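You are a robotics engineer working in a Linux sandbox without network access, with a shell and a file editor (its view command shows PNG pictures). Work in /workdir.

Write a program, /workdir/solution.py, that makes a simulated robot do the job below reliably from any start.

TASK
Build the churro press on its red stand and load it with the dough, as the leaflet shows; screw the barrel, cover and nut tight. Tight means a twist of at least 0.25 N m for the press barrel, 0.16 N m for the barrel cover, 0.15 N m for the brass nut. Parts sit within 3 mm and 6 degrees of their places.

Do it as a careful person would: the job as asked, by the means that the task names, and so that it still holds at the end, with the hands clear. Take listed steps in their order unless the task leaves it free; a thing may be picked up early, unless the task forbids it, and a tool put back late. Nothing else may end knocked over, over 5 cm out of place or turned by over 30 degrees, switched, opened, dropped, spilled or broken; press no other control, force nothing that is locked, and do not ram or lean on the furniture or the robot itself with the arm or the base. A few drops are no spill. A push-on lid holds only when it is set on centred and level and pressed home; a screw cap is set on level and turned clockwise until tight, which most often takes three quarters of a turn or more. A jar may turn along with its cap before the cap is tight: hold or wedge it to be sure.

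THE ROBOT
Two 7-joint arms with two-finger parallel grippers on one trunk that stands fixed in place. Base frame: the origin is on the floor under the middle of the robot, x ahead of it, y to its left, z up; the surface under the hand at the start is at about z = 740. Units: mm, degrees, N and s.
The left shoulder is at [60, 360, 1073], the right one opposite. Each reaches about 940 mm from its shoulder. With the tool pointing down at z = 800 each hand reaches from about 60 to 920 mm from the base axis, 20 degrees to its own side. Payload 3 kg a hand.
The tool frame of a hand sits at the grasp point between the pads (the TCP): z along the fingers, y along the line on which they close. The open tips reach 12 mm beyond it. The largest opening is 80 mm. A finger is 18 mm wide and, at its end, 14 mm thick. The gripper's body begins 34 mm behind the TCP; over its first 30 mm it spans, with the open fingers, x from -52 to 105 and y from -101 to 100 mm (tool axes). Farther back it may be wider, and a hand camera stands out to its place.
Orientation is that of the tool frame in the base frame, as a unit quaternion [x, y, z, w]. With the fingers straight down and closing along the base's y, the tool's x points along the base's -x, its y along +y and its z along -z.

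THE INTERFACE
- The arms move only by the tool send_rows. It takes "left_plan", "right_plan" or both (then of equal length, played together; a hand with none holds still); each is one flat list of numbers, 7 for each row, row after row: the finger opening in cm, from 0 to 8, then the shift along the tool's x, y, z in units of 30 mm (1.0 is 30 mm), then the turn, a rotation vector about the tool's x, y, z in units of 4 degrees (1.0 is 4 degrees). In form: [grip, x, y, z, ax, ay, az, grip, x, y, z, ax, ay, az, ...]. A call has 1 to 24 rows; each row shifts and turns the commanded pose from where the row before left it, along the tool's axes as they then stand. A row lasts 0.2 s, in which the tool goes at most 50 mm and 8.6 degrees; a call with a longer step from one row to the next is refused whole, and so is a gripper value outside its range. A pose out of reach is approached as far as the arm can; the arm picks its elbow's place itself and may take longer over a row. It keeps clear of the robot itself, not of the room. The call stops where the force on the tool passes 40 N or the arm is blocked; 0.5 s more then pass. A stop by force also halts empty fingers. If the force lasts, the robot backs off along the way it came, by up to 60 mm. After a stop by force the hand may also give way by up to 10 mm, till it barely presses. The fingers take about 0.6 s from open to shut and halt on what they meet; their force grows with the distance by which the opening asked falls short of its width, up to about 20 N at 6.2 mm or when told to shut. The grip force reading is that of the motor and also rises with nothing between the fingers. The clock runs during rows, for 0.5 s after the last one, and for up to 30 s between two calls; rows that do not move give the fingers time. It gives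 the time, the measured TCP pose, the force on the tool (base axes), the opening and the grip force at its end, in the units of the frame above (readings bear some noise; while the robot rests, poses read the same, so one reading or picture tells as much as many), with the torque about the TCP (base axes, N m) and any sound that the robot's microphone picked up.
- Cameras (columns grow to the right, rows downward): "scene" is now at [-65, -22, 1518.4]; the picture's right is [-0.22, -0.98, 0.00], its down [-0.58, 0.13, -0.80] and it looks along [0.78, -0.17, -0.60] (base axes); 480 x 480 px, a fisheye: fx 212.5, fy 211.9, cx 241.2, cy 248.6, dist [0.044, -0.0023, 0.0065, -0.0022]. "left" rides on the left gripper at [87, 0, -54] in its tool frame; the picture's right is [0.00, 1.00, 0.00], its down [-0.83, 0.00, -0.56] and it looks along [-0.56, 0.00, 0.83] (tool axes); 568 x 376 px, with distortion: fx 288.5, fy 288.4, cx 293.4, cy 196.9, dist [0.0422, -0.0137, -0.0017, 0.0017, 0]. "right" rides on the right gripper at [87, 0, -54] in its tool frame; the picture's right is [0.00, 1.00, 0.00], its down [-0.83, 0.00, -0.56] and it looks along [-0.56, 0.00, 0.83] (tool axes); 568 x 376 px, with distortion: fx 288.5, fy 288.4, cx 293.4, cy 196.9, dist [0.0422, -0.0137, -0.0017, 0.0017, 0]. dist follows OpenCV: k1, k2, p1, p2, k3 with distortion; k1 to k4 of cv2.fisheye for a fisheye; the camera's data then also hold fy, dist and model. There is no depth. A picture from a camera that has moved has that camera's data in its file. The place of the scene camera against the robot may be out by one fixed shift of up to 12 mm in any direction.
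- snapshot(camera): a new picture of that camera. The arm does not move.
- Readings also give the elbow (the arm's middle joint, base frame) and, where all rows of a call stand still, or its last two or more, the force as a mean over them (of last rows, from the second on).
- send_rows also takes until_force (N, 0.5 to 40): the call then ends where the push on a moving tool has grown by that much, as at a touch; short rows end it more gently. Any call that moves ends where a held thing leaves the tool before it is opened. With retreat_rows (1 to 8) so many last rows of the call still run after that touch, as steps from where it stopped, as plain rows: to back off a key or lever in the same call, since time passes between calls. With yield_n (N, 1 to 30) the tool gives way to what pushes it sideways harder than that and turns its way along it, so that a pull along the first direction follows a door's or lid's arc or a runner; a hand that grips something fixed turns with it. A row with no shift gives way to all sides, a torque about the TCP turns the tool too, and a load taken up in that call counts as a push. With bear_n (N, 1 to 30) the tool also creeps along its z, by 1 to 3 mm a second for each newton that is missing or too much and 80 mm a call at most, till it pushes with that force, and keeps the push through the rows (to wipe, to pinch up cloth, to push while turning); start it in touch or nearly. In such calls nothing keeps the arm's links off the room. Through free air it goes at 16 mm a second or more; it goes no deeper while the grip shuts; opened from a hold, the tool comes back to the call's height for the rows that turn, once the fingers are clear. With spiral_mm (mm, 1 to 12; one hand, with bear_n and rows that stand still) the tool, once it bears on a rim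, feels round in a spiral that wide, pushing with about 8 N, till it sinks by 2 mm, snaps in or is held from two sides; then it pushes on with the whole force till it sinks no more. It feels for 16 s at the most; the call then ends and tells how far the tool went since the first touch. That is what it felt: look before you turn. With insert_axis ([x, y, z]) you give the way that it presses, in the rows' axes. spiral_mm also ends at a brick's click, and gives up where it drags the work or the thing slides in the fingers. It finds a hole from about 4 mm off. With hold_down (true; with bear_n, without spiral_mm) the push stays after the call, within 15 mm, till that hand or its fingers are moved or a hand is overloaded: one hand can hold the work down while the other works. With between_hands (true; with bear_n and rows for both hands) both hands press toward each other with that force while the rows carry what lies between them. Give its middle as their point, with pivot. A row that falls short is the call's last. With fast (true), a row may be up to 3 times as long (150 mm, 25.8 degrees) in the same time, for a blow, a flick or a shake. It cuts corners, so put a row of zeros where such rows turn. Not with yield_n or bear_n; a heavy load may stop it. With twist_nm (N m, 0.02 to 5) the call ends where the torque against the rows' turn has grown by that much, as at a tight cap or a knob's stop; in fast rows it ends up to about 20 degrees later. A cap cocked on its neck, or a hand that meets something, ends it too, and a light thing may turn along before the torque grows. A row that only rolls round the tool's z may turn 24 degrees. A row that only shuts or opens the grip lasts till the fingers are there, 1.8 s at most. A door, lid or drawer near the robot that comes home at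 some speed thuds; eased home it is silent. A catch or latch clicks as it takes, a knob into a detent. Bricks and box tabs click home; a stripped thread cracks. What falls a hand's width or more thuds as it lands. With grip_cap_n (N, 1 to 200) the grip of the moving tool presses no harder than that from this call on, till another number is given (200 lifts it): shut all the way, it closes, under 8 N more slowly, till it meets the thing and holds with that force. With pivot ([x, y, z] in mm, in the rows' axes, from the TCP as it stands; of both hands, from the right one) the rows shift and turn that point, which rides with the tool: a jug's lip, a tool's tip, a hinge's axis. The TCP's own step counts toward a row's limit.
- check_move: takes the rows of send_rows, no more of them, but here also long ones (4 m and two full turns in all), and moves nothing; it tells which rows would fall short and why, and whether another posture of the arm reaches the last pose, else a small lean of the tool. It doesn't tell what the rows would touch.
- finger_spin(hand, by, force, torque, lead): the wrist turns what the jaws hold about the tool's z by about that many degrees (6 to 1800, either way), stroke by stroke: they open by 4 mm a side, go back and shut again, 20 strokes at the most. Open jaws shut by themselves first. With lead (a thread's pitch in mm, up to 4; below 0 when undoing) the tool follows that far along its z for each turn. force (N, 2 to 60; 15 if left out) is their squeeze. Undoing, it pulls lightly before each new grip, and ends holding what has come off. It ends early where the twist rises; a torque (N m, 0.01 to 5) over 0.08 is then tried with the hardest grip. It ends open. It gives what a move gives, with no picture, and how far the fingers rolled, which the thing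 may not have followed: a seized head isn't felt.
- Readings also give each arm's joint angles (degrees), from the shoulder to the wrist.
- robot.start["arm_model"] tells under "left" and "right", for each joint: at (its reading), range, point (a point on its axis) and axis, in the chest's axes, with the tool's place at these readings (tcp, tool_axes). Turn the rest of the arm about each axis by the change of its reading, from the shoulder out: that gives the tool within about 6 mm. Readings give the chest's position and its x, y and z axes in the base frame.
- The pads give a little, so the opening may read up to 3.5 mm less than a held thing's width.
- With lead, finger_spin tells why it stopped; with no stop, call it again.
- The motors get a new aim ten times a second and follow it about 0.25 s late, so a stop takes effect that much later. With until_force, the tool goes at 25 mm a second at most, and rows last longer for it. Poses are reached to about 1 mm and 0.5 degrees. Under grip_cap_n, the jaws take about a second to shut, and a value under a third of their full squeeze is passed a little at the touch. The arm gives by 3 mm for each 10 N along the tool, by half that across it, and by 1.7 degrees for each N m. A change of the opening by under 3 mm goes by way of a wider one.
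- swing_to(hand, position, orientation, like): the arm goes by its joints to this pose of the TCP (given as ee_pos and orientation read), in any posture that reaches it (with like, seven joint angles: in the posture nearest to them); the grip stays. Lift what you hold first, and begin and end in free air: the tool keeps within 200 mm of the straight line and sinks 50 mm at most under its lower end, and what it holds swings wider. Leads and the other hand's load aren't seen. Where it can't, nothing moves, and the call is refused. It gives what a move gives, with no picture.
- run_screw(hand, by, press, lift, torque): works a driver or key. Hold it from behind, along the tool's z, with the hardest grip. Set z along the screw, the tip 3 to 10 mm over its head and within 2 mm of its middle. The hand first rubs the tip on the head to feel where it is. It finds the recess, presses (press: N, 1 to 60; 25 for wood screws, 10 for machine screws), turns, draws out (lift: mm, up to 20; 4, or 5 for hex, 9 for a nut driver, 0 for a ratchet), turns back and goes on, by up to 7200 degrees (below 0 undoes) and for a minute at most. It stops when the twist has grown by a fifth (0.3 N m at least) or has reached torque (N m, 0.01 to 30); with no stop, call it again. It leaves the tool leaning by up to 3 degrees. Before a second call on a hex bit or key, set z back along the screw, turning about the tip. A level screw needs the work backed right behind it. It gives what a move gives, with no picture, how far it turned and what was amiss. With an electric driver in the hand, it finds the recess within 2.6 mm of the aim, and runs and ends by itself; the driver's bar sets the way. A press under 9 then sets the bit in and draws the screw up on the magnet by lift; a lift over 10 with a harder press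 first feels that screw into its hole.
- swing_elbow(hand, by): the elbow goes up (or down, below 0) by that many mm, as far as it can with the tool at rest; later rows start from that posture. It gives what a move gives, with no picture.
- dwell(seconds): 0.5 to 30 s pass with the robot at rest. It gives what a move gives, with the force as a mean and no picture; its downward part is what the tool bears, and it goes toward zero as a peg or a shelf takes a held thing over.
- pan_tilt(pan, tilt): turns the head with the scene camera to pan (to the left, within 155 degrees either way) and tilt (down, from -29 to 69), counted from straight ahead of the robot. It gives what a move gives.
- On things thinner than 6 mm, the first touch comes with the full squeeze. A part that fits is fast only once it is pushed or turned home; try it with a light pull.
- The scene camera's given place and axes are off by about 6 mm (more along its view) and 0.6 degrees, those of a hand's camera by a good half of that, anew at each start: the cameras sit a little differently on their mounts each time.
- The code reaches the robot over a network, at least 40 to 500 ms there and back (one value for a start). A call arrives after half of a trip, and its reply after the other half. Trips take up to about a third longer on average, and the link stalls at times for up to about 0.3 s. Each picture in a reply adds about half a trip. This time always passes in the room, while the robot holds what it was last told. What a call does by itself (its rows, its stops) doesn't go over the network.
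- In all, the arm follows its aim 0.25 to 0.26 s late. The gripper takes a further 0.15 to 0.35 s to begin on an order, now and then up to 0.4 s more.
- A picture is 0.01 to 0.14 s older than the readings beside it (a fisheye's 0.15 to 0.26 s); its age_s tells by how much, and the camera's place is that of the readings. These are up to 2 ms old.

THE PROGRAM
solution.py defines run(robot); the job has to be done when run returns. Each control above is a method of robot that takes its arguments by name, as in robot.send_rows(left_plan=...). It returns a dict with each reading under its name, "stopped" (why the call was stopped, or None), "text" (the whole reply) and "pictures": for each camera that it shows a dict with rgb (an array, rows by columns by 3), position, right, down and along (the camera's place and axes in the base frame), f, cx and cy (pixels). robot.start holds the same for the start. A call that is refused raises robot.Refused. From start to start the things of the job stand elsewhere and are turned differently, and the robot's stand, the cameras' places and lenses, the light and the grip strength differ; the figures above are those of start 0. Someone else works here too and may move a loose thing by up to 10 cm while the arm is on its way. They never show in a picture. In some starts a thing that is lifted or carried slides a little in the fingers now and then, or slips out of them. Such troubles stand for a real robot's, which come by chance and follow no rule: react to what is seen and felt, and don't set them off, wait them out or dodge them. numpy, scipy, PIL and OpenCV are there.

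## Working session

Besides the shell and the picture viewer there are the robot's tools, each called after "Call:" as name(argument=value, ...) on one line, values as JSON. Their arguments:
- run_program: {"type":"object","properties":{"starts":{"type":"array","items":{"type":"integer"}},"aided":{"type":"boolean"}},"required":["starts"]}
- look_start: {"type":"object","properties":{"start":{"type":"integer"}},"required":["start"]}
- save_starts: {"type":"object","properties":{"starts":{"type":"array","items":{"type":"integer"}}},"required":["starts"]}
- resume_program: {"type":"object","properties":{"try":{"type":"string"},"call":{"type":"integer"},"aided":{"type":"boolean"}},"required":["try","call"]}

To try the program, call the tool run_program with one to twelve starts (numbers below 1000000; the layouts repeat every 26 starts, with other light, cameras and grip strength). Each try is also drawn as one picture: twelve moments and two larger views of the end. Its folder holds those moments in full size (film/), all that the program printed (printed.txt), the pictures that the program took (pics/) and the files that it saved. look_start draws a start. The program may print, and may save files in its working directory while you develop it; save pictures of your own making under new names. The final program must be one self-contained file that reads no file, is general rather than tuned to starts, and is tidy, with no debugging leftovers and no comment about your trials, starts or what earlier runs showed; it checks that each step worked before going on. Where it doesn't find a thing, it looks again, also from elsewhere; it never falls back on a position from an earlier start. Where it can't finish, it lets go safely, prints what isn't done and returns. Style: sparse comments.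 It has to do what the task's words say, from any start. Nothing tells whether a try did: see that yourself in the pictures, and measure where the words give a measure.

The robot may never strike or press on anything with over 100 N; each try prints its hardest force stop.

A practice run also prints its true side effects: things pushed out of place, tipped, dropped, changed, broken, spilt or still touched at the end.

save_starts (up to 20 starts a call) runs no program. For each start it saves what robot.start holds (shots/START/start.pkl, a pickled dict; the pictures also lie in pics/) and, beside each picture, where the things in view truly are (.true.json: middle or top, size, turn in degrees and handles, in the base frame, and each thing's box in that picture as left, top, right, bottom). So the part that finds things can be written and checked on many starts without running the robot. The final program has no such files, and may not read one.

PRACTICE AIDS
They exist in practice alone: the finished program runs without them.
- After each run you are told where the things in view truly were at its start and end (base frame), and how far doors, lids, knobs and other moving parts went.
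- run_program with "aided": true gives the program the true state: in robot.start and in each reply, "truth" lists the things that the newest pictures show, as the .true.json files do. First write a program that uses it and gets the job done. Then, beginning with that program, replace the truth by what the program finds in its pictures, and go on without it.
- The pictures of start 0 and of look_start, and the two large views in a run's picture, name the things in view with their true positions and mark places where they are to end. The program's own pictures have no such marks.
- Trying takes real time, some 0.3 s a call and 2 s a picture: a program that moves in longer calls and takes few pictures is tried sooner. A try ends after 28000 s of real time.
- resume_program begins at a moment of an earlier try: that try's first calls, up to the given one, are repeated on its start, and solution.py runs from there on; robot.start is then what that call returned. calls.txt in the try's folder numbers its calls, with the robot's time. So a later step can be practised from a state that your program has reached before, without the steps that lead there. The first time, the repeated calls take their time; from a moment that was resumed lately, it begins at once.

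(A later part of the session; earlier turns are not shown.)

View /workdir/view.png

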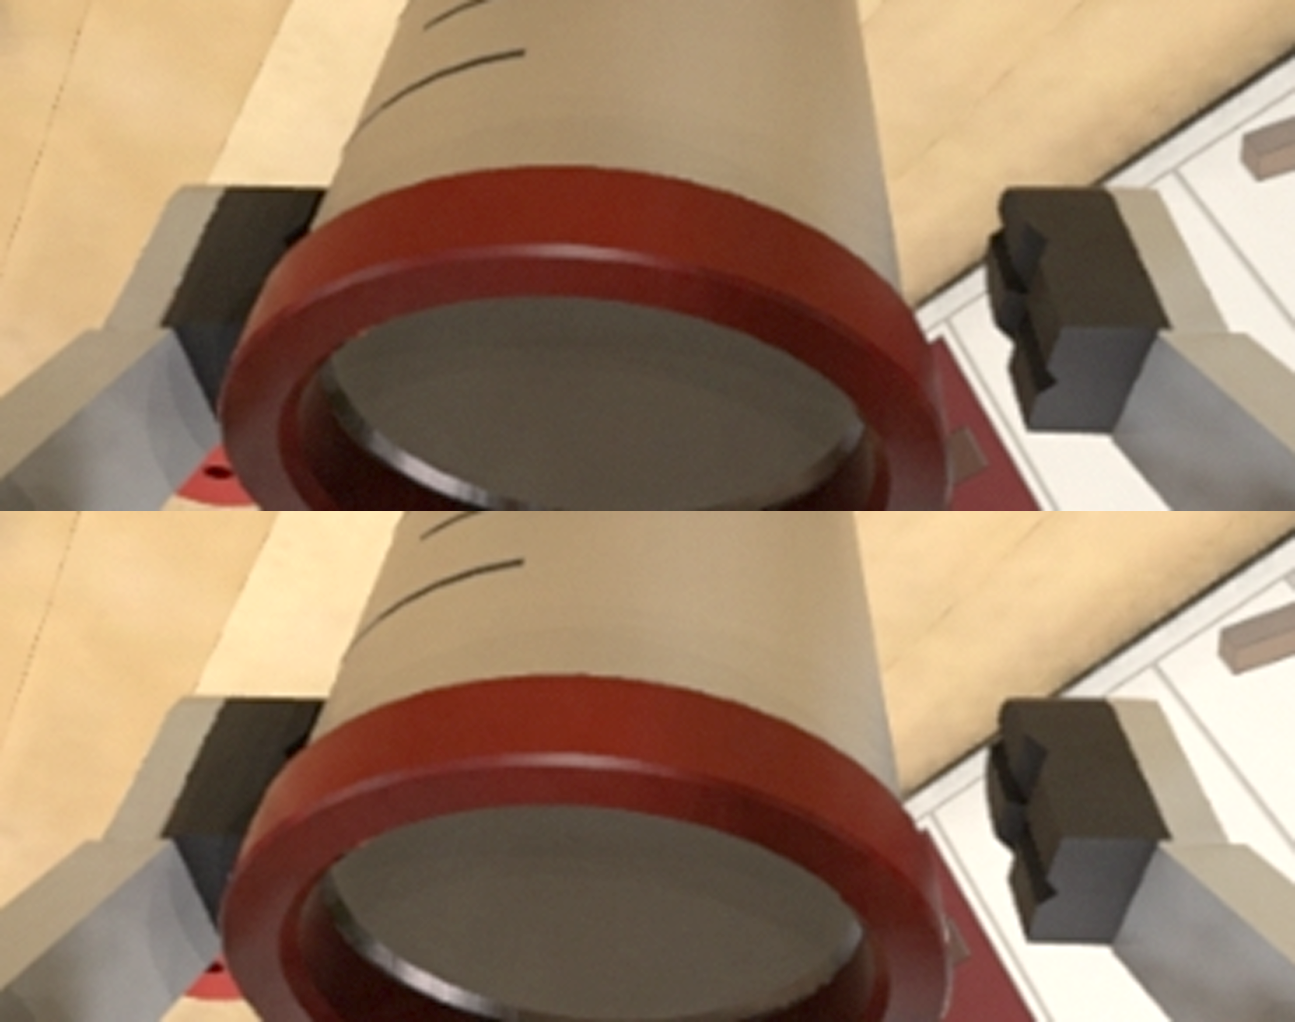

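```bash
cd /workdir && ls && wc -l src/*.py && cat src/f_task.py
```

```text
build.sh
camu.py
dev.py
devhooks.py
e1.py
e2.py
e3.py
e4.py
e5.py
e6.py
ed.py
ex1.py
ex10.py
ex11.py
ex12.py
ex13.py
ex2.py
ex3.py
ex4.py
ex5.py
ex6.py
ex7.py
ex8.py
ex9.py
exlib.py
exp_drop.py
exp_hang.py
layouts.py
lg.py
lib0.py
lying.pkl
mont.py
pics
runs
shots
solution.py
src
src_021
src_024
src_028
src_030
start0
sv.py
t_acc.py
t_cal.py
t_close.py
t_col.py
t_col2.py
t_dbg.py
t_det.py
t_det2.py
t_find.py
t_find2.py
t_find3.py
t_find4.py
t_hand.py
t_held.py
t_ik.py
t_ik2.py
t_ik3.py
t_in.py
t_late.py
t_moved.py
t_noz.py
t_perch.py
t_plan.py
t_set.py
t_sharp.py
t_slide.py
t_steady.py
t_track.py
t_wind.py
up.py
v
v1.png
view.png
  102 src/a_base.py
  214 src/b_shapes.py
  558 src/c_vision.py
  254 src/d_motion.py
  351 src/e_plan.py
  438 src/f_task.py
 1917 total


# ---------------------------------------------------------------- the job

VIEWPOINTS = [[(430, 440, 1120, 0, 15), (430, 130, 1120, 0, 15), (660, 90, 1080, 25, 0), (680, 470, 1080, -35, 0)],
              [(380, 300, 1080, 50, 10), (520, 60, 1090, -50, 20), (700, 200, 1080, -90, 10), (640, 520, 1060, 40, 15)],
              [(330, 420, 1000, -60, 20), (380, 60, 1080, 70, 25), (700, 60, 1080, 80, 25), (740, 400, 1040, 0, 20)]]
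SLIDE = 6.5  # a load that stops this little short of its seat has slid down in the fingers


class Job:
    def __init__(self, robot):
        self.link = Link(robot)
        self.arms = [Arm(self.link, name) for name in ('left', 'right')]
        self.cameras = {arm.name: Camera() for arm in self.arms}
        self.scene = Scene()
        self.plan = Planner(self.scene, self.arms)
        self.done = []

    # Getting about and looking

    def at_press(self, pos):
        return STAND in self.scene.bodies and norm(pos[:2] - self.scene.on_axis(0)[:2]) < 70

    def park(self, arm):
        if not arm.aim.near(arm.rest, 10, 5):
            arm.move(*self.plan.route(arm, arm.rest), speed=45)
            arm.arrive()

    def travel(self, arm, goal):
        other = self.plan.partner(arm)
        if not other.busy:
            self.park(other)
        if arm.aim.near(goal, 10, 8):
            arm.move(goal)
        else:
            arm.move(*self.plan.route(arm, goal), speed=30 if arm.load else 45)
        arm.arrive()

    def photograph(self, arm):
        picture = self.link('snapshot', camera=arm.name)['pictures'][arm.name]
        view = View(self.cameras[arm.name], picture, arm.frame, arm.opening)
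        if arm.load:
            arm.load = self.scene.track_load(arm.held, view).moved(arm.frame.inverse())
        return view

    def photographs(self, arm, poses):
        """Pictures from those of the poses that the arm can get to."""
        views = []
        for pose in poses:
            try:
                self.travel(arm, pose)
            except Trouble:
                continue
            views.append(self.photograph(arm))
        return views

    def survey(self):
        """Looks over the table, from new places each time, until everything is found."""
        views = []
        for viewpoints in VIEWPOINTS:
            for arm in self.arms:
                arm.jaws = 80.0
                views += self.photographs(arm, [Pose(vec(x, arm.side * y, z), arm.side * yaw, tilt)
                                                for x, y, z, yaw, tilt in viewpoints])
            self.scene.find_all(views)
            if not set(self.scene.missing) - {BOARD}:
                return views
        raise Trouble('not found: ' + ', '.join(shape.name for shape in self.scene.missing))

    def get_bearings(self):
        views = self.survey()
        self.scene.calibrate(views)
        above = self.scene.on_axis(170)
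        for arm in reversed(self.arms):
            heading = arm.kin.heading(above)
            views += self.photographs(arm, [Pose(above, heading + arm.side * yaw) for yaw in (-110, -20, 70)])
        self.scene.calibrate(views)

    def look(self, arm, wanted):
        """Updates the scene from where the hand is; `wanted` is a loose part or the stand."""
        scene, view = self.scene, self.photograph(arm)
        if wanted is STAND and not scene.track_press(view):
            raise Trouble('the stand is not where it was')
        if wanted in scene.loose and not scene.track(wanted, view):
            del scene.bodies[wanted]
            raise Trouble(f'the {wanted.name} is not where it was')
        scene.notice_changes(view, wanted, arm.load and arm.load.shape)

    def approach(self, choose, wanted):
        """Hovers over the chosen place until a look from there no longer changes the choice."""
        last = None
        for looks in range(6):
            move = choose()
            if not move:
                raise Trouble('no hand can get there')
            if last and move.arm is last.arm and move.hover.near(last.hover, 7, 8):
                return move
            if looks > 2 and norm(move.pose.pos - last.pose.pos) < 3:
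                return last
            if not move.arm.load:
                move.arm.jaws = move.opening
            self.travel(move.arm, move.hover)
            self.look(move.arm, wanted)
            last = move
        raise Trouble('things keep moving')

    # Picking up and setting down

    def close_on(self, move, body):
        arm = move.arm
        arm.jaws = move.opening
        arm.settle(move.hover)
        if arm.feel(move.pose, force=7) and arm.aim.pos[2] > move.pose.pos[2] + 2:
            raise Trouble(f'the fingers met something on the way to the {body.shape.name}')
        self.shut(arm, body)

    def shut(self, arm, body):
        arm.play([0])
        if not -4.5 < arm.opening - span(gripped(body, arm.aim)) < 4:
            raise Trouble(f'the fingers closed on {arm.opening:.0f} mm instead of on the {body.shape.name}')

    def take(self, part, destination):
        move = self.approach(lambda: self.plan.grasp(part, destination), part)
        arm = move.arm
        self.close_on(move, move.body)
        arm.load = gripped(move.body, arm.pose)
        arm.move(move.pose.raised(6), move.hover)
        return arm

    def let_go(self, arm, opening, height):
        if arm.load:
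            self.scene.bodies[arm.load.shape] = arm.held
        arm.load, arm.busy = None, False
        arm.open(opening)
        clear = arm.aim.raised(5)
        arm.move(clear, clear.at(max(height, clear.pos[2])), speed=25)

    def put_down(self, arm):
        part = arm.load.shape
        move = self.approach(lambda: self.plan.spot(arm, arm.load), None)
        arm.move(move.hover)
        arm.feel(move.pose.raised(-4), force=4, slowest=2)
        if arm.pose.pos[2] > move.pose.pos[2] + 2 * SLIDE:
            raise Trouble(f'something lies where the {part.name} was to be put')
        self.let_go(arm, move.opening, arm.held.cloud[:, 2].max() + 30)
        body = self.scene.bodies[part]
        self.scene.bodies[part] = resting(part, about_z(body.frame.yaw) if body.frame.lean < 45 else body.frame.rot, body.middle)

    def set_aside(self, part):
        self.put_down(self.take(part, self.plan.spot))

    def make_room(self):
        for part in self.scene.loose:
            if self.plan.shut_in(part):
                self.free(part)
                if self.plan.shut_in(part):
                    self.set_aside(part)

    def rake(self, part):
        move = self.approach(lambda: self.plan.raking(part), part)
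        arm = move.arm
        arm.settle(move.hover)
        if arm.feel(move.pose, force=5) or arm.feel(move.pose.shifted(move.body.middle - self.scene.bodies[part].middle), force=8):
            raise Trouble(f'the fingers met something while drawing the {part.name} nearer')
        self.scene.bodies[part] = move.body
        arm.move(arm.aim.at(move.hover.pos[2]))

    def free(self, part):
        for _ in range(5):
            if self.plan.grasp(part, self.plan.spot):
                return
            out_of_reach = not self.plan.grasp(part, None, self.scene.others(*self.scene.loose))
            if out_of_reach and self.plan.raking(part):
                self.rake(part)
            elif blocker := self.plan.blocker(part):
                self.set_aside(blocker)
        raise Trouble(f'no hand can get at the {part.name}')

    # Mounting

    def lower(self, move):
        """Lowers the load onto its seat, feeling for the way in, and tells whether it got there."""
        arm, part = move.arm, move.arm.load.shape
        square = 13 * (part is HANDLE)
        deepest = move.pose.pos[2] - 4 * (part is not DOUGH)

        def gap():
            return arm.held.frame.pos[2] - TABLE - part.seat

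        arm.settle(move.hover.raised(-10))
        for _ in range(3):
            arm.feel(arm.aim.at(deepest), force=4, slowest=1.2)
            if gap() >= SLIDE and part in (BARREL, PLUNGER):
                self.photograph(arm)
            stuck = gap()
            if stuck < SLIDE + square:
                break
            arm.bear_down([arm.aim] * 4, 6, spiral_mm=3.5)
            if gap() > stuck - 2:
                return False
        while SLIDE < gap() < SLIDE + square and arm.aim.yaw > move.end_yaw + 5:
            arm.bear_down(line(arm.aim, arm.aim._replace(yaw=max(move.end_yaw, arm.aim.yaw - 30)), spin=1.5), 4)
        if part in (NOZZLE, BARREL, COVER) and 1.2 < gap() < SLIDE:
            arm.wiggle()
            arm.feel(arm.aim.at(deepest), force=4, slowest=1.2)
        return gap() < SLIDE

    def insert(self, arm):
        part = arm.load.shape
        for _ in range(2):
            move = self.approach(lambda: self.plan.seat(arm, arm.load), STAND)
            if self.lower(move):
                break
            arm.move(arm.aim.at(move.hover.pos[2]), speed=12)
        else:
            raise Trouble(f'the {part.name} does not go into its place')
        if part.thread:
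            self.scene.enter_mounted(arm.held)
            arm.load = None
            arm.move(arm.aim._replace(tilt=move.pose.tilt))
            self.stroke(arm, part, move.end_yaw)
        else:
            self.let_go(arm, move.opening, max(self.scene.top, TABLE + part.seat + part.height) + 50)
            self.check(arm, part)

    def check(self, arm, part):
        view = self.photograph(arm)
        self.scene.track_press(view)
        if not self.scene.confirm(part, [view]) and not self.inspect(part):
            raise Trouble(f'the {part.name} does not show in its place')

    def inspect(self, part):
        """Looks for the part on the press from several sides, and tells whether it is in its place."""
        self.scene.bodies.setdefault(part, self.scene.seated(part))
        above = self.scene.on_axis(max(self.scene.top - TABLE, part.seat + part.height) + 65)
        for back, arm in product((0, 45, 90), sorted(self.arms, key=lambda arm: norm(arm.aim.pos - above))):
            arm.jaws, heading = 80.0, arm.kin.heading(above)
            views = self.photographs(arm, [Pose(above - about_z(heading)[:, 0] * back, heading + yaw)
                                           for yaw in (100 - back / 3, 0, back / 3 - 100)])
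            if len(views) > 1:
                self.scene.track_press(views[0])
                self.scene.find_on_press(part, views)
                return part in self.scene.mounted
        raise Trouble('no hand can look at the press')

    def mount(self, part):
        for _ in range(3):
            if self.plan.grasp(part, self.plan.seat):
                break
            self.free(part)
            if not self.plan.grasp(part, self.plan.seat):
                self.set_aside(part)
        self.insert(self.take(part, self.plan.seat))

    # Screwing

    def wind_up(self, arm, tight, end_yaw):
        """Turns on in small steps while the thread resists, and tells whether the twist got over `tight`:
        well over it at once, or a little over it for long, as when the pads slip."""
        twists = []
        while arm.aim.yaw > end_yaw - 6:
            arm.play([arm.aim._replace(yaw=arm.aim.yaw - 2.5)])
            twists.append(arm.read('wrist_torque')[2])
            if len(twists) > 1 and np.mean(twists[-2:]) > tight + 0.14 or len(twists) > 13 and np.mean(twists[-10:]) > tight + 0.03:
                return True
            if len(twists) > 3 and max(twists[-3:]) < 0.6 * tight:
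                break
        return False

    def stroke(self, arm, part, end_yaw):
        """Pushes on the gripped part and turns it clockwise to that yaw. Tells whether it got tight."""
        pitch, tight, stop, speed, push = part.thread
        while arm.aim.yaw > end_yaw + 3:
            start = arm.aim.raised(-push)
            end = start._replace(yaw=end_yaw).raised(-pitch * (start.yaw - end_yaw) / 360)
            if not arm.send([start, *roll(start, end, speed)[:-1], end.raised(push)], twist_nm=stop):
                break
            arm.move(arm.aim._replace(tilt=start.tilt))
            if self.wind_up(arm, tight, end_yaw):
                return True
            push = 0
        return False

    def grip_to_turn(self, part, least=30):
        """Grips a mounted part at the start of a stroke and returns the move."""
        move = self.plan.screwing(part, least=least)
        if not move:
            raise Trouble(f'no hand can turn the {part.name}')
        arm = move.arm
        move = move._replace(pose=move.pose.raised(1 + part.thread.pitch * (move.pose.yaw - move.end_yaw) / 360))
        if arm.aim._replace(yaw=move.pose.yaw).near(move.pose, 14, 3):
            self.regrip(move, part)
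            return move
        self.clear_press()
        arm.jaws = move.opening
        self.travel(arm, move.hover)
        self.look(arm, STAND)
        axis = self.scene.on_axis(0)[:2]
        move = move._replace(pose=move.pose._replace(pos=vec(axis, move.pose.pos[2])),
                             hover=move.hover._replace(pos=vec(axis, move.hover.pos[2])))
        self.close_on(move, self.scene.seated(part))
        return move

    def regrip(self, move, part):
        """Winds the opened hand back round the part and grips it again."""
        arm = move.arm
        centred = move.pose._replace(yaw=arm.aim.yaw)
        arm.play([move.opening, centred, *roll(centred, move.pose, 22)])
        arm.arrive()
        self.shut(arm, self.scene.seated(part))

    def clear_press(self):
        for arm in self.arms:
            if not arm.busy and self.at_press(arm.aim.pos):
                self.let_go(arm, max(arm.jaws, arm.opening + 13), self.scene.top + 40)

    def screw(self, part, most, least=30):
        """Turns a mounted part by at most that many degrees. Returns the arm and whether it got tight."""
        move, turned = self.grip_to_turn(part, least), 0
        while not self.stroke(move.arm, part, move.end_yaw):
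            turned += move.pose.yaw - move.end_yaw
            if turned >= most:
                return move.arm, False
            self.regrip(move, part)
        return move.arm, True

    def tighten(self, part):
        arm, tight = self.screw(part, 360 * (part.sink / part.thread.pitch + 2))
        self.clear_press()
        if not tight:
            raise Trouble(f'the {part.name} does not get tight')
        self.check(arm, part)

    def turn_handle(self, yaw, within):
        """Turns the handle to that yaw by the nut, which takes it along once it has run down."""
        for _ in range(12):
            move = self.grip_to_turn(NUT)
            arm = move.arm
            for _ in range(2):
                self.scene.bodies[HANDLE] = self.scene.handle_on_press([self.photograph(arm)])
                behind = (self.scene.bodies[HANDLE].frame.yaw - yaw + within) % 180 - within
                if behind < within:
                    return self.clear_press()
                arm.play(roll(arm.aim, arm.aim._replace(yaw=max(move.end_yaw, arm.aim.yaw - behind)), 7))
        raise Trouble('the handle does not turn into place')

    def tighten_nut(self):
        """The plunger turns freely, so one hand holds the handle while the other tightens the nut."""
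        run = 360 * NUT.sink / NUT.thread.pitch
        self.screw(NUT, run - 200)
        move = self.plan.steadying(self.scene.bodies[STAND].frame.yaw + np.arange(0, 180, 15))
        if not move:
            raise Trouble('no hand can hold the handle')
        self.turn_handle(move.pose.yaw, 6)
        move = self.plan.steadying([self.scene.bodies[HANDLE].frame.yaw])
        if not move:
            raise Trouble('no hand can hold the handle as it lies')
        helper = move.arm
        helper.jaws = move.opening
        self.travel(helper, move.hover)
        self.close_on(move, self.scene.bodies[HANDLE])
        helper.busy = True
        arm, tight = self.screw(NUT, run + 400, least=20)
        self.clear_press()
        self.park(arm)
        self.let_go(helper, move.opening, move.hover.pos[2])
        if not tight:
            raise Trouble('the brass nut does not get tight')

    # Keeping going

    def free_hands(self):
        """Puts down what is held and takes the hands clear, the one that steadies the handle last."""
        for arm in sorted(self.arms, key=lambda arm: arm.busy):
            if arm.dropped:
                self.scene.bodies.pop(arm.load.shape, None)
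                arm.load = None
            if arm.load:
                self.put_down(arm)
            elif not arm.aim.near(arm.rest, 10, 5):
                height = self.scene.top + 40 if self.at_press(arm.aim.pos) else min(arm.aim.pos[2] + 40, 1000)
                self.let_go(arm, max(arm.jaws, arm.opening + 13), height)
            if self.plan.partner(arm).busy:
                self.park(arm)

    def recover(self, part):
        """Frees the hands and looks for what is lost, the part in work first of all on the press."""
        self.free_hands()
        if part and (part in self.scene.missing or self.at_press(self.scene.bodies[part].middle)):
            self.inspect(part)
        if set(self.scene.missing) - {BOARD}:
            self.survey()

    def persist(self, what, action, part=None, attempts=6):
        for attempt in range(attempts):
            try:
                if attempt:
                    self.recover(part)
                self.plan.vary(0.5 * attempt)
                return action()
            except Trouble as trouble:
                print(f'{what}: {trouble}')
        raise Trouble(f'gave up on this step: {what}')

    def step(self, part):
        if part not in self.scene.mounted:
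            if part in (COLLAR, BARREL):
                self.make_room()
            self.mount(part)
        if part is NUT:
            self.tighten_nut()
        elif part.thread:
            self.tighten(part)

    def work(self):
        self.persist('finding the parts', self.get_bearings, attempts=2)
        for part in STEPS:
            self.persist(part.name, lambda: self.step(part), part)
            self.done.append(part.name)
        self.persist('lining up the handle', lambda: self.turn_handle(self.scene.bodies[STAND].frame.yaw, 2.5))

    def withdraw(self):
        for action in (self.free_hands, *(lambda arm=arm: self.park(arm) for arm in self.arms)):
            try:
                action()
            except Trouble as trouble:
                print(f'withdrawing: {trouble}')


def run(robot):
    job = Job(robot)
    try:
        job.work()
        print('The press is built, loaded and screwed tight.')
    except Trouble as trouble:
        print(f'{trouble}. Not done:', ', '.join(part.name for part in STEPS if part.name not in job.done))
    job.withdraw()
```

```bash
cd /workdir && cat src/a_base.py src/b_shapes.py
```

```text
"""Builds the churro press on its stand, following the ten steps of the leaflet."""
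from collections import namedtuple
from functools import cache, cached_property
from itertools import product

import cv2
import numpy as np
from scipy import ndimage
from scipy.sparse.csgraph import dijkstra
from scipy.spatial import cKDTree
from scipy.spatial.transform import Rotation

TABLE = 740.0
UP = np.array([0.0, 0.0, 1.0])


class Trouble(Exception):
    """A step did not go as planned."""


def vec(*values):
    return np.hstack(values).astype(float)


def norm(v):
    return np.linalg.norm(v, axis=-1)


def unit(v):
    return v / (norm(v)[..., None] + 1e-12)


def wrap(angle, period=360.0):
    return (angle + period / 2) % period - period / 2


def turn(rotvec):
    return Rotation.from_rotvec(rotvec, degrees=True).as_matrix()


def rotvec(matrix):
    return Rotation.from_matrix(matrix).as_rotvec(degrees=True)


def about_z(angle):
    c, s = np.cos(np.radians(angle)), np.sin(np.radians(angle))
    return np.array([[c, -s, 0], [s, c, 0], [0, 0, 1]])


def about_y(angle):
    c, s = np.cos(np.radians(angle)), np.sin(np.radians(angle))
    return np.array([[c, 0, s], [0, 1, 0], [-s, 0, c]])


def bearing(v):
    return float(np.degrees(np.arctan2(v[1], v[0])))


class Frame(namedtuple('Frame', 'pos rot')):
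    def points(self, local):
        return local @ self.rot.T + self.pos

    def local(self, points):
        return (points - self.pos) @ self.rot

    def then(self, other):
        return Frame(self.points(other.pos), self.rot @ other.rot)

    def inverse(self):
        return Frame(-self.pos @ self.rot, self.rot.T)

    @property
    def yaw(self):
        return bearing(self.rot[:, 0])

    @property
    def lean(self):
        return float(np.degrees(np.arccos(np.clip(self.rot[2, 2], -1, 1))))


class Pose(namedtuple('Pose', 'pos yaw tilt', defaults=[0.0])):
    """A tool pose whose fingers close level. Yaw is not wrapped; a positive tilt raises the camera."""

    @property
    def frame(self):
        return Frame(self.pos, about_z(self.yaw) @ about_y(self.tilt + 180))

    def at(self, z):
        return self._replace(pos=vec(self.pos[:2], z))

    def shifted(self, shift):
        return self._replace(pos=self.pos + shift)

    def raised(self, dz):
        return self.at(self.pos[2] + dz)

    def near(self, other, shift, angle):
        return norm(self.pos - other.pos) < shift and np.hypot(self.yaw - other.yaw, self.tilt - other.tilt) < angle

    def towards(self, other, t):
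        return Pose(*(a + (b - a) * t for a, b in zip(self, other)))



# ---------------------------------------------------------------- the shapes of things

RED, ORANGE, BRASS, GREY, BROWN, CREAM, SHINY, HAND, NOTHING = range(9)


def segment(a, b, step):
    count = max(1, int(round(norm(b - a) / step)))
    return a + (np.arange(count)[:, None] + 0.5) / count * (b - a), np.tile((b - a) / norm(b - a), (count, 1))


def stacked(rows):
    return tuple(np.concatenate(column) for column in zip(*rows))


class Solid(namedtuple('Solid', 'colour middle half round bore bevel')):
    """An upright box, cylinder or tube with rounded edges."""

    def distance(self, points):
        q = np.abs(points - self.middle)
        if self.round:
            radial = norm(q[..., :2])
            across = np.maximum(radial - self.half[0], self.bore - radial) if self.bore else radial - self.half[0]
            q = np.stack([across, q[..., 2] - self.half[2]], -1)
        else:
            q = q - self.half
        return norm(np.maximum(q, 0)) + np.minimum(q.max(-1), 0)

    def entry(self, eye, rays):
        """Where each ray from the eye first meets the solid, as a multiple of the ray."""
        eye = eye - self.middle
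        rays = np.where(np.abs(rays) < 1e-9, 1e-9, rays).T
        ends = (-self.half - eye)[:, None] / rays, (self.half - eye)[:, None] / rays
        first, last = np.minimum(*ends).max(0), np.maximum(*ends).min(0)
        if self.round:
            flat = rays[0] ** 2 + rays[1] ** 2
            nearest = -(eye[:2] @ rays[:2]) / flat
            miss = eye[:2] @ eye[:2] / flat - nearest ** 2
            outer, inner = (np.sqrt(np.maximum(r ** 2 / flat - miss, 0)) for r in (self.half[0], self.bore))
            first, last = np.maximum(first, nearest - outer), np.minimum(last, nearest + outer)
            first = np.where(np.abs(first - nearest) < inner, nearest + inner, first)
        return np.where((first < last) & (last > 0), first, np.inf)

    @property
    def corners(self):
        return self.half * [[1, 1, 0], [-1, 1, 0], [-1, -1, 0], [1, -1, 0]]

    def outline(self, step, radius=None):
        """Points round the cross-section, and the directions along it."""
        if not self.round:
            return stacked(segment(a, b, step) for a, b in zip(self.corners, np.roll(self.corners, -1, 0)))
        radius = radius or self.half[0]
        angle = np.linspace(0, 2 * np.pi, max(8, int(2 * np.pi * radius / step)), endpoint=False)
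        cos, sin = np.cos(angle), np.sin(angle)
        return radius * np.c_[cos, sin, 0 * cos], np.c_[-sin, cos, 0 * cos]

    def rims(self, step):
        """Points on the level edges, the directions along them, and the corners that rounding takes off."""
        loops = [(*self.outline(step), 1)] + ([(*self.outline(step, self.bore), 0)] if self.bore else [])
        return stacked((points + self.middle + self.half * UP * end, along,
                        outer * self.bevel * (np.cross(along, UP) + UP * end))
                       for points, along, outer in loops for end in (1, -1))

    def flanks(self, eye, step):
        feet, bevel = self.corners, self.bevel
        if self.round:
            toward = (eye - self.middle) * [1, 1, 0]
            reach = max(norm(toward), self.half[0])
            spread = np.degrees(np.arccos(self.half[0] / reach))
            feet, bevel = [about_z(side * spread) @ toward * self.half[0] / reach for side in (1, -1)], 0
        points, along = segment(self.middle - self.half * UP, self.middle + self.half * UP, step)
        return stacked((points + foot, along, 0 * points + bevel * np.sign(foot)) for foot in feet)

    def skin(self, step):
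        rise = self.half * UP
        wall = self.outline(step)[0] + segment(-rise, rise, step)[0][:, None]
        if self.round:
            radii = segment(vec(self.bore, 0, 0), self.half * [1, 0, 0], step)[0][:, 0]
            face = np.vstack([self.outline(step, radius)[0] for radius in radii])
        else:
            x, y = (segment(-self.half * axis, self.half * axis, step)[0] for axis in np.eye(3)[:2])
            face = (x + y[:, None]).reshape(-1, 3)
        return np.vstack([wall.reshape(-1, 3), face + rise, face - rise]) + self.middle


def tube(colour, width, low, high, bore=0.0, x=0.0, bevel=0.5):
    return Solid(colour, vec(x, 0, (low + high) / 2), vec(width, width, high - low) / 2, True, bore / 2, bevel)


def block(colour, *ranges, bevel=0.5):
    return Solid(colour, np.mean(ranges, 1), np.abs(np.diff(ranges)[:, 0]) / 2, False, 0.0, bevel)


class Shape:
    """Solids that make up one thing. Its frame lies in the middle of its underside; `period` is the
    turn after which it looks the same, 0 for a round thing."""

    def __init__(self, name, solids, period=0):
        self.name, self.solids, self.period = name, solids, period
        self.colour = min(s.colour for s in solids)
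        self.height = max(s.middle[2] + s.half[2] for s in solids)
        self.radius = max(norm(s.middle[:2]) + (s.half[0] if s.round else norm(s.half[:2])) for s in solids)
        self.size = np.hypot(self.radius, self.height / 2)
        self.step = float(np.clip(self.size / 16, 2, 12))

    @cached_property
    def rims(self):
        return stacked(s.rims(self.step) for s in self.solids)

    @cached_property
    def skin(self):
        skin = np.vstack([s.skin(self.step * 1.6) for s in self.solids])
        return skin[self.distance(skin) > -0.1]

    @cached_property
    def cloud(self):
        return np.vstack([self.skin, self.rims[0][::2]])

    def distance(self, points):
        return np.min([s.distance(points) for s in self.solids], 0)


# mm a turn; N m that count as tight; N m that end a stroke; degrees a row; mm of the arm's flex that push it on
Thread = namedtuple('Thread', 'pitch twist stop speed push')


class Part(Shape):
    """A thing to mount. It is gripped with the fingertips `tips` above its underside, is set on
    `seat` above the table, and then drops or is screwed down by `sink`."""

    def __init__(self, name, solids, tips, seat, sink=0.0, period=0, thread=None):
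        super().__init__(name, solids, period)
        self.tips, self.seat, self.sink, self.thread = tips, seat, sink, thread


class Body(namedtuple('Body', 'shape frame')):
    @property
    def middle(self):
        return self.frame.points(UP * self.shape.height / 2)

    @property
    def cloud(self):
        return self.frame.points(self.shape.cloud)

    def moved(self, motion):
        return Body(self.shape, motion.then(self.frame))

    def shifted(self, shift):
        return Body(self.shape, Frame(self.frame.pos + shift, self.frame.rot))

    def distance(self, points):
        return self.shape.distance(self.frame.local(points))

    def edges(self, eye):
        flanks = [s.flanks(self.frame.local(eye), self.shape.step) for s in self.shape.solids]
        points, along, corners = stacked([self.shape.rims] + flanks)
        return self.frame.points(points), along @ self.frame.rot.T, corners @ self.frame.rot.T


def cast(bodies, eye, rays):
    """For each ray, how far it gets, the body that it meets and the colour there."""
    depth, owner, colour = np.full(len(rays), np.inf), np.full(len(rays), -1), np.full(len(rays), NOTHING)
    units = rays / norm(rays)[:, None]
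    for number, body in enumerate(bodies):
        offset = body.middle - eye
        near = np.flatnonzero(offset @ offset - (units @ offset) ** 2 < body.shape.size ** 2)
        for solid in body.shape.solids if len(near) else []:
            entry = solid.entry(body.frame.local(eye), rays[near] @ body.frame.rot)
            first = entry < depth[near]
            depth[near[first]], owner[near[first]], colour[near[first]] = entry[first], number, solid.colour
    return depth, owner, colour


STAND = Shape('stand', [block(RED, (-80, 80), (-60, 60), (0, 16), bevel=3)] + [
    tube(SHINY, *size, x=x) for x in (-50, 50) for size in ((18, 16, 46), (8, 46, 63))], 180)
COLLAR = Part('nozzle collar', [
    block(GREY, (-62, -28), (-11, 11), (0, 12)), block(GREY, (28, 62), (-11, 11), (0, 12)),
    tube(GREY, 60, 0, 12, 46), tube(GREY, 47.5, 1, 26, 37.5), tube(GREY, 40, 0, 22, 24),
    tube(SHINY, 9.6, 11.9, 12.1, x=-50, bevel=0), tube(SHINY, 9.6, 11.9, 12.1, x=50, bevel=0)],
    tips=13.5, seat=46, period=180)
NOZZLE = Part('star nozzle', [tube(BRASS, 36, 0, 14, bevel=1)], tips=5.5, seat=68)
RING = Part('sealing ring', [tube(ORANGE, 59, 0, 6, 49.5)], tips=1.5, seat=58)
BARREL = Part('press barrel', [tube(SHINY, 58, 0, 107, 50), tube(RED, 62, 107, 114, 51)],
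              tips=77, seat=70, sink=6, thread=Thread(2.0, 0.25, 0.33, 7.5, 2.5))
DOUGH = Part('dough', [tube(CREAM, 43, 0, 58, bevel=4)], tips=45, seat=135, sink=53)
PLUNGER = Part('plunger', [tube(GREY, 47, 0, 12), tube(SHINY, 10, 12, 107), tube(SHINY, 8.5, 107, 120),
                           tube(SHINY, 6, 120, 135.5)], tips=104, seat=140)
COVER = Part('barrel cover', [tube(SHINY, 47, 0, 8, 11.5), tube(RED, 60, 8, 24, 11.5, bevel=1.5)],
             tips=10, seat=175, sink=6, thread=Thread(2.0, 0.16, 0.25, 7.5, 2.5))
HANDLE = Part('handle', [block(BROWN, (-60, 60), (-12, 12), (0, 14), bevel=1),
                         block(BROWN, (-4.3, 4.3), (-4.3, 4.3), (13.9, 14.1), bevel=0)],
              tips=2, seat=248, period=180)
NUT = Part('brass nut', [tube(BRASS, 14, 0, 4), tube(BRASS, 25.2, 4, 18, bevel=1)],
           tips=3.5, seat=267.8, sink=5.8, thread=Thread(1.0, 0.15, 0.17, 18, 3.5))
STEPS = [COLLAR, NOZZLE, RING, BARREL, DOUGH, PLUNGER, COVER, HANDLE, NUT]

BOARD = Shape('dough board', [block(GREY, (-55, 55), (-50, 50), (0, 12))], 180)
LEAFLET = Shape('leaflet', [block(GREY, (0, 130), (-220, 220), (0, 300))], 360)
BACK_SHELF = Shape('back of the counter', [block(GREY, (945, 1000), (-720, 720), (TABLE, TABLE + 135))])
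LEAFLET_FOOT = Shape('leaflet', [block(GREY, (0, 40), (-210, 210), (0, 1)),
                                 block(SHINY, (40, 60), (-230, 230), (0, 1))], 360)


@cache
def fingers(opening):
    ranges = [((-9.5, 9.5), (-1, 15), (2, 12)), ((-9.5, 9.5), (-2, 19), (-10, 2)),
              ((-10, 10), (0, 29), (-22, -10)), ((-11, 11), (2, 40), (-34, -22))]
    return [block(HAND, x, side * (opening / 2 + np.array(y)), z) for x, y, z in ranges for side in (1, -1)]


PALM = [block(HAND, (-21, 21), (-104, 104), (-52, -34)), block(HAND, (-33, 33), (-104, 104), (-150, -52)),
        block(HAND, (-53, -30), (-20, 20), (-85, -44)), block(HAND, (30, 80), (-18, 18), (-102, -70)),
        block(HAND, (76, 113), (-24, 24), (-86, -48)), tube(HAND, 100, -270, -105)]
```

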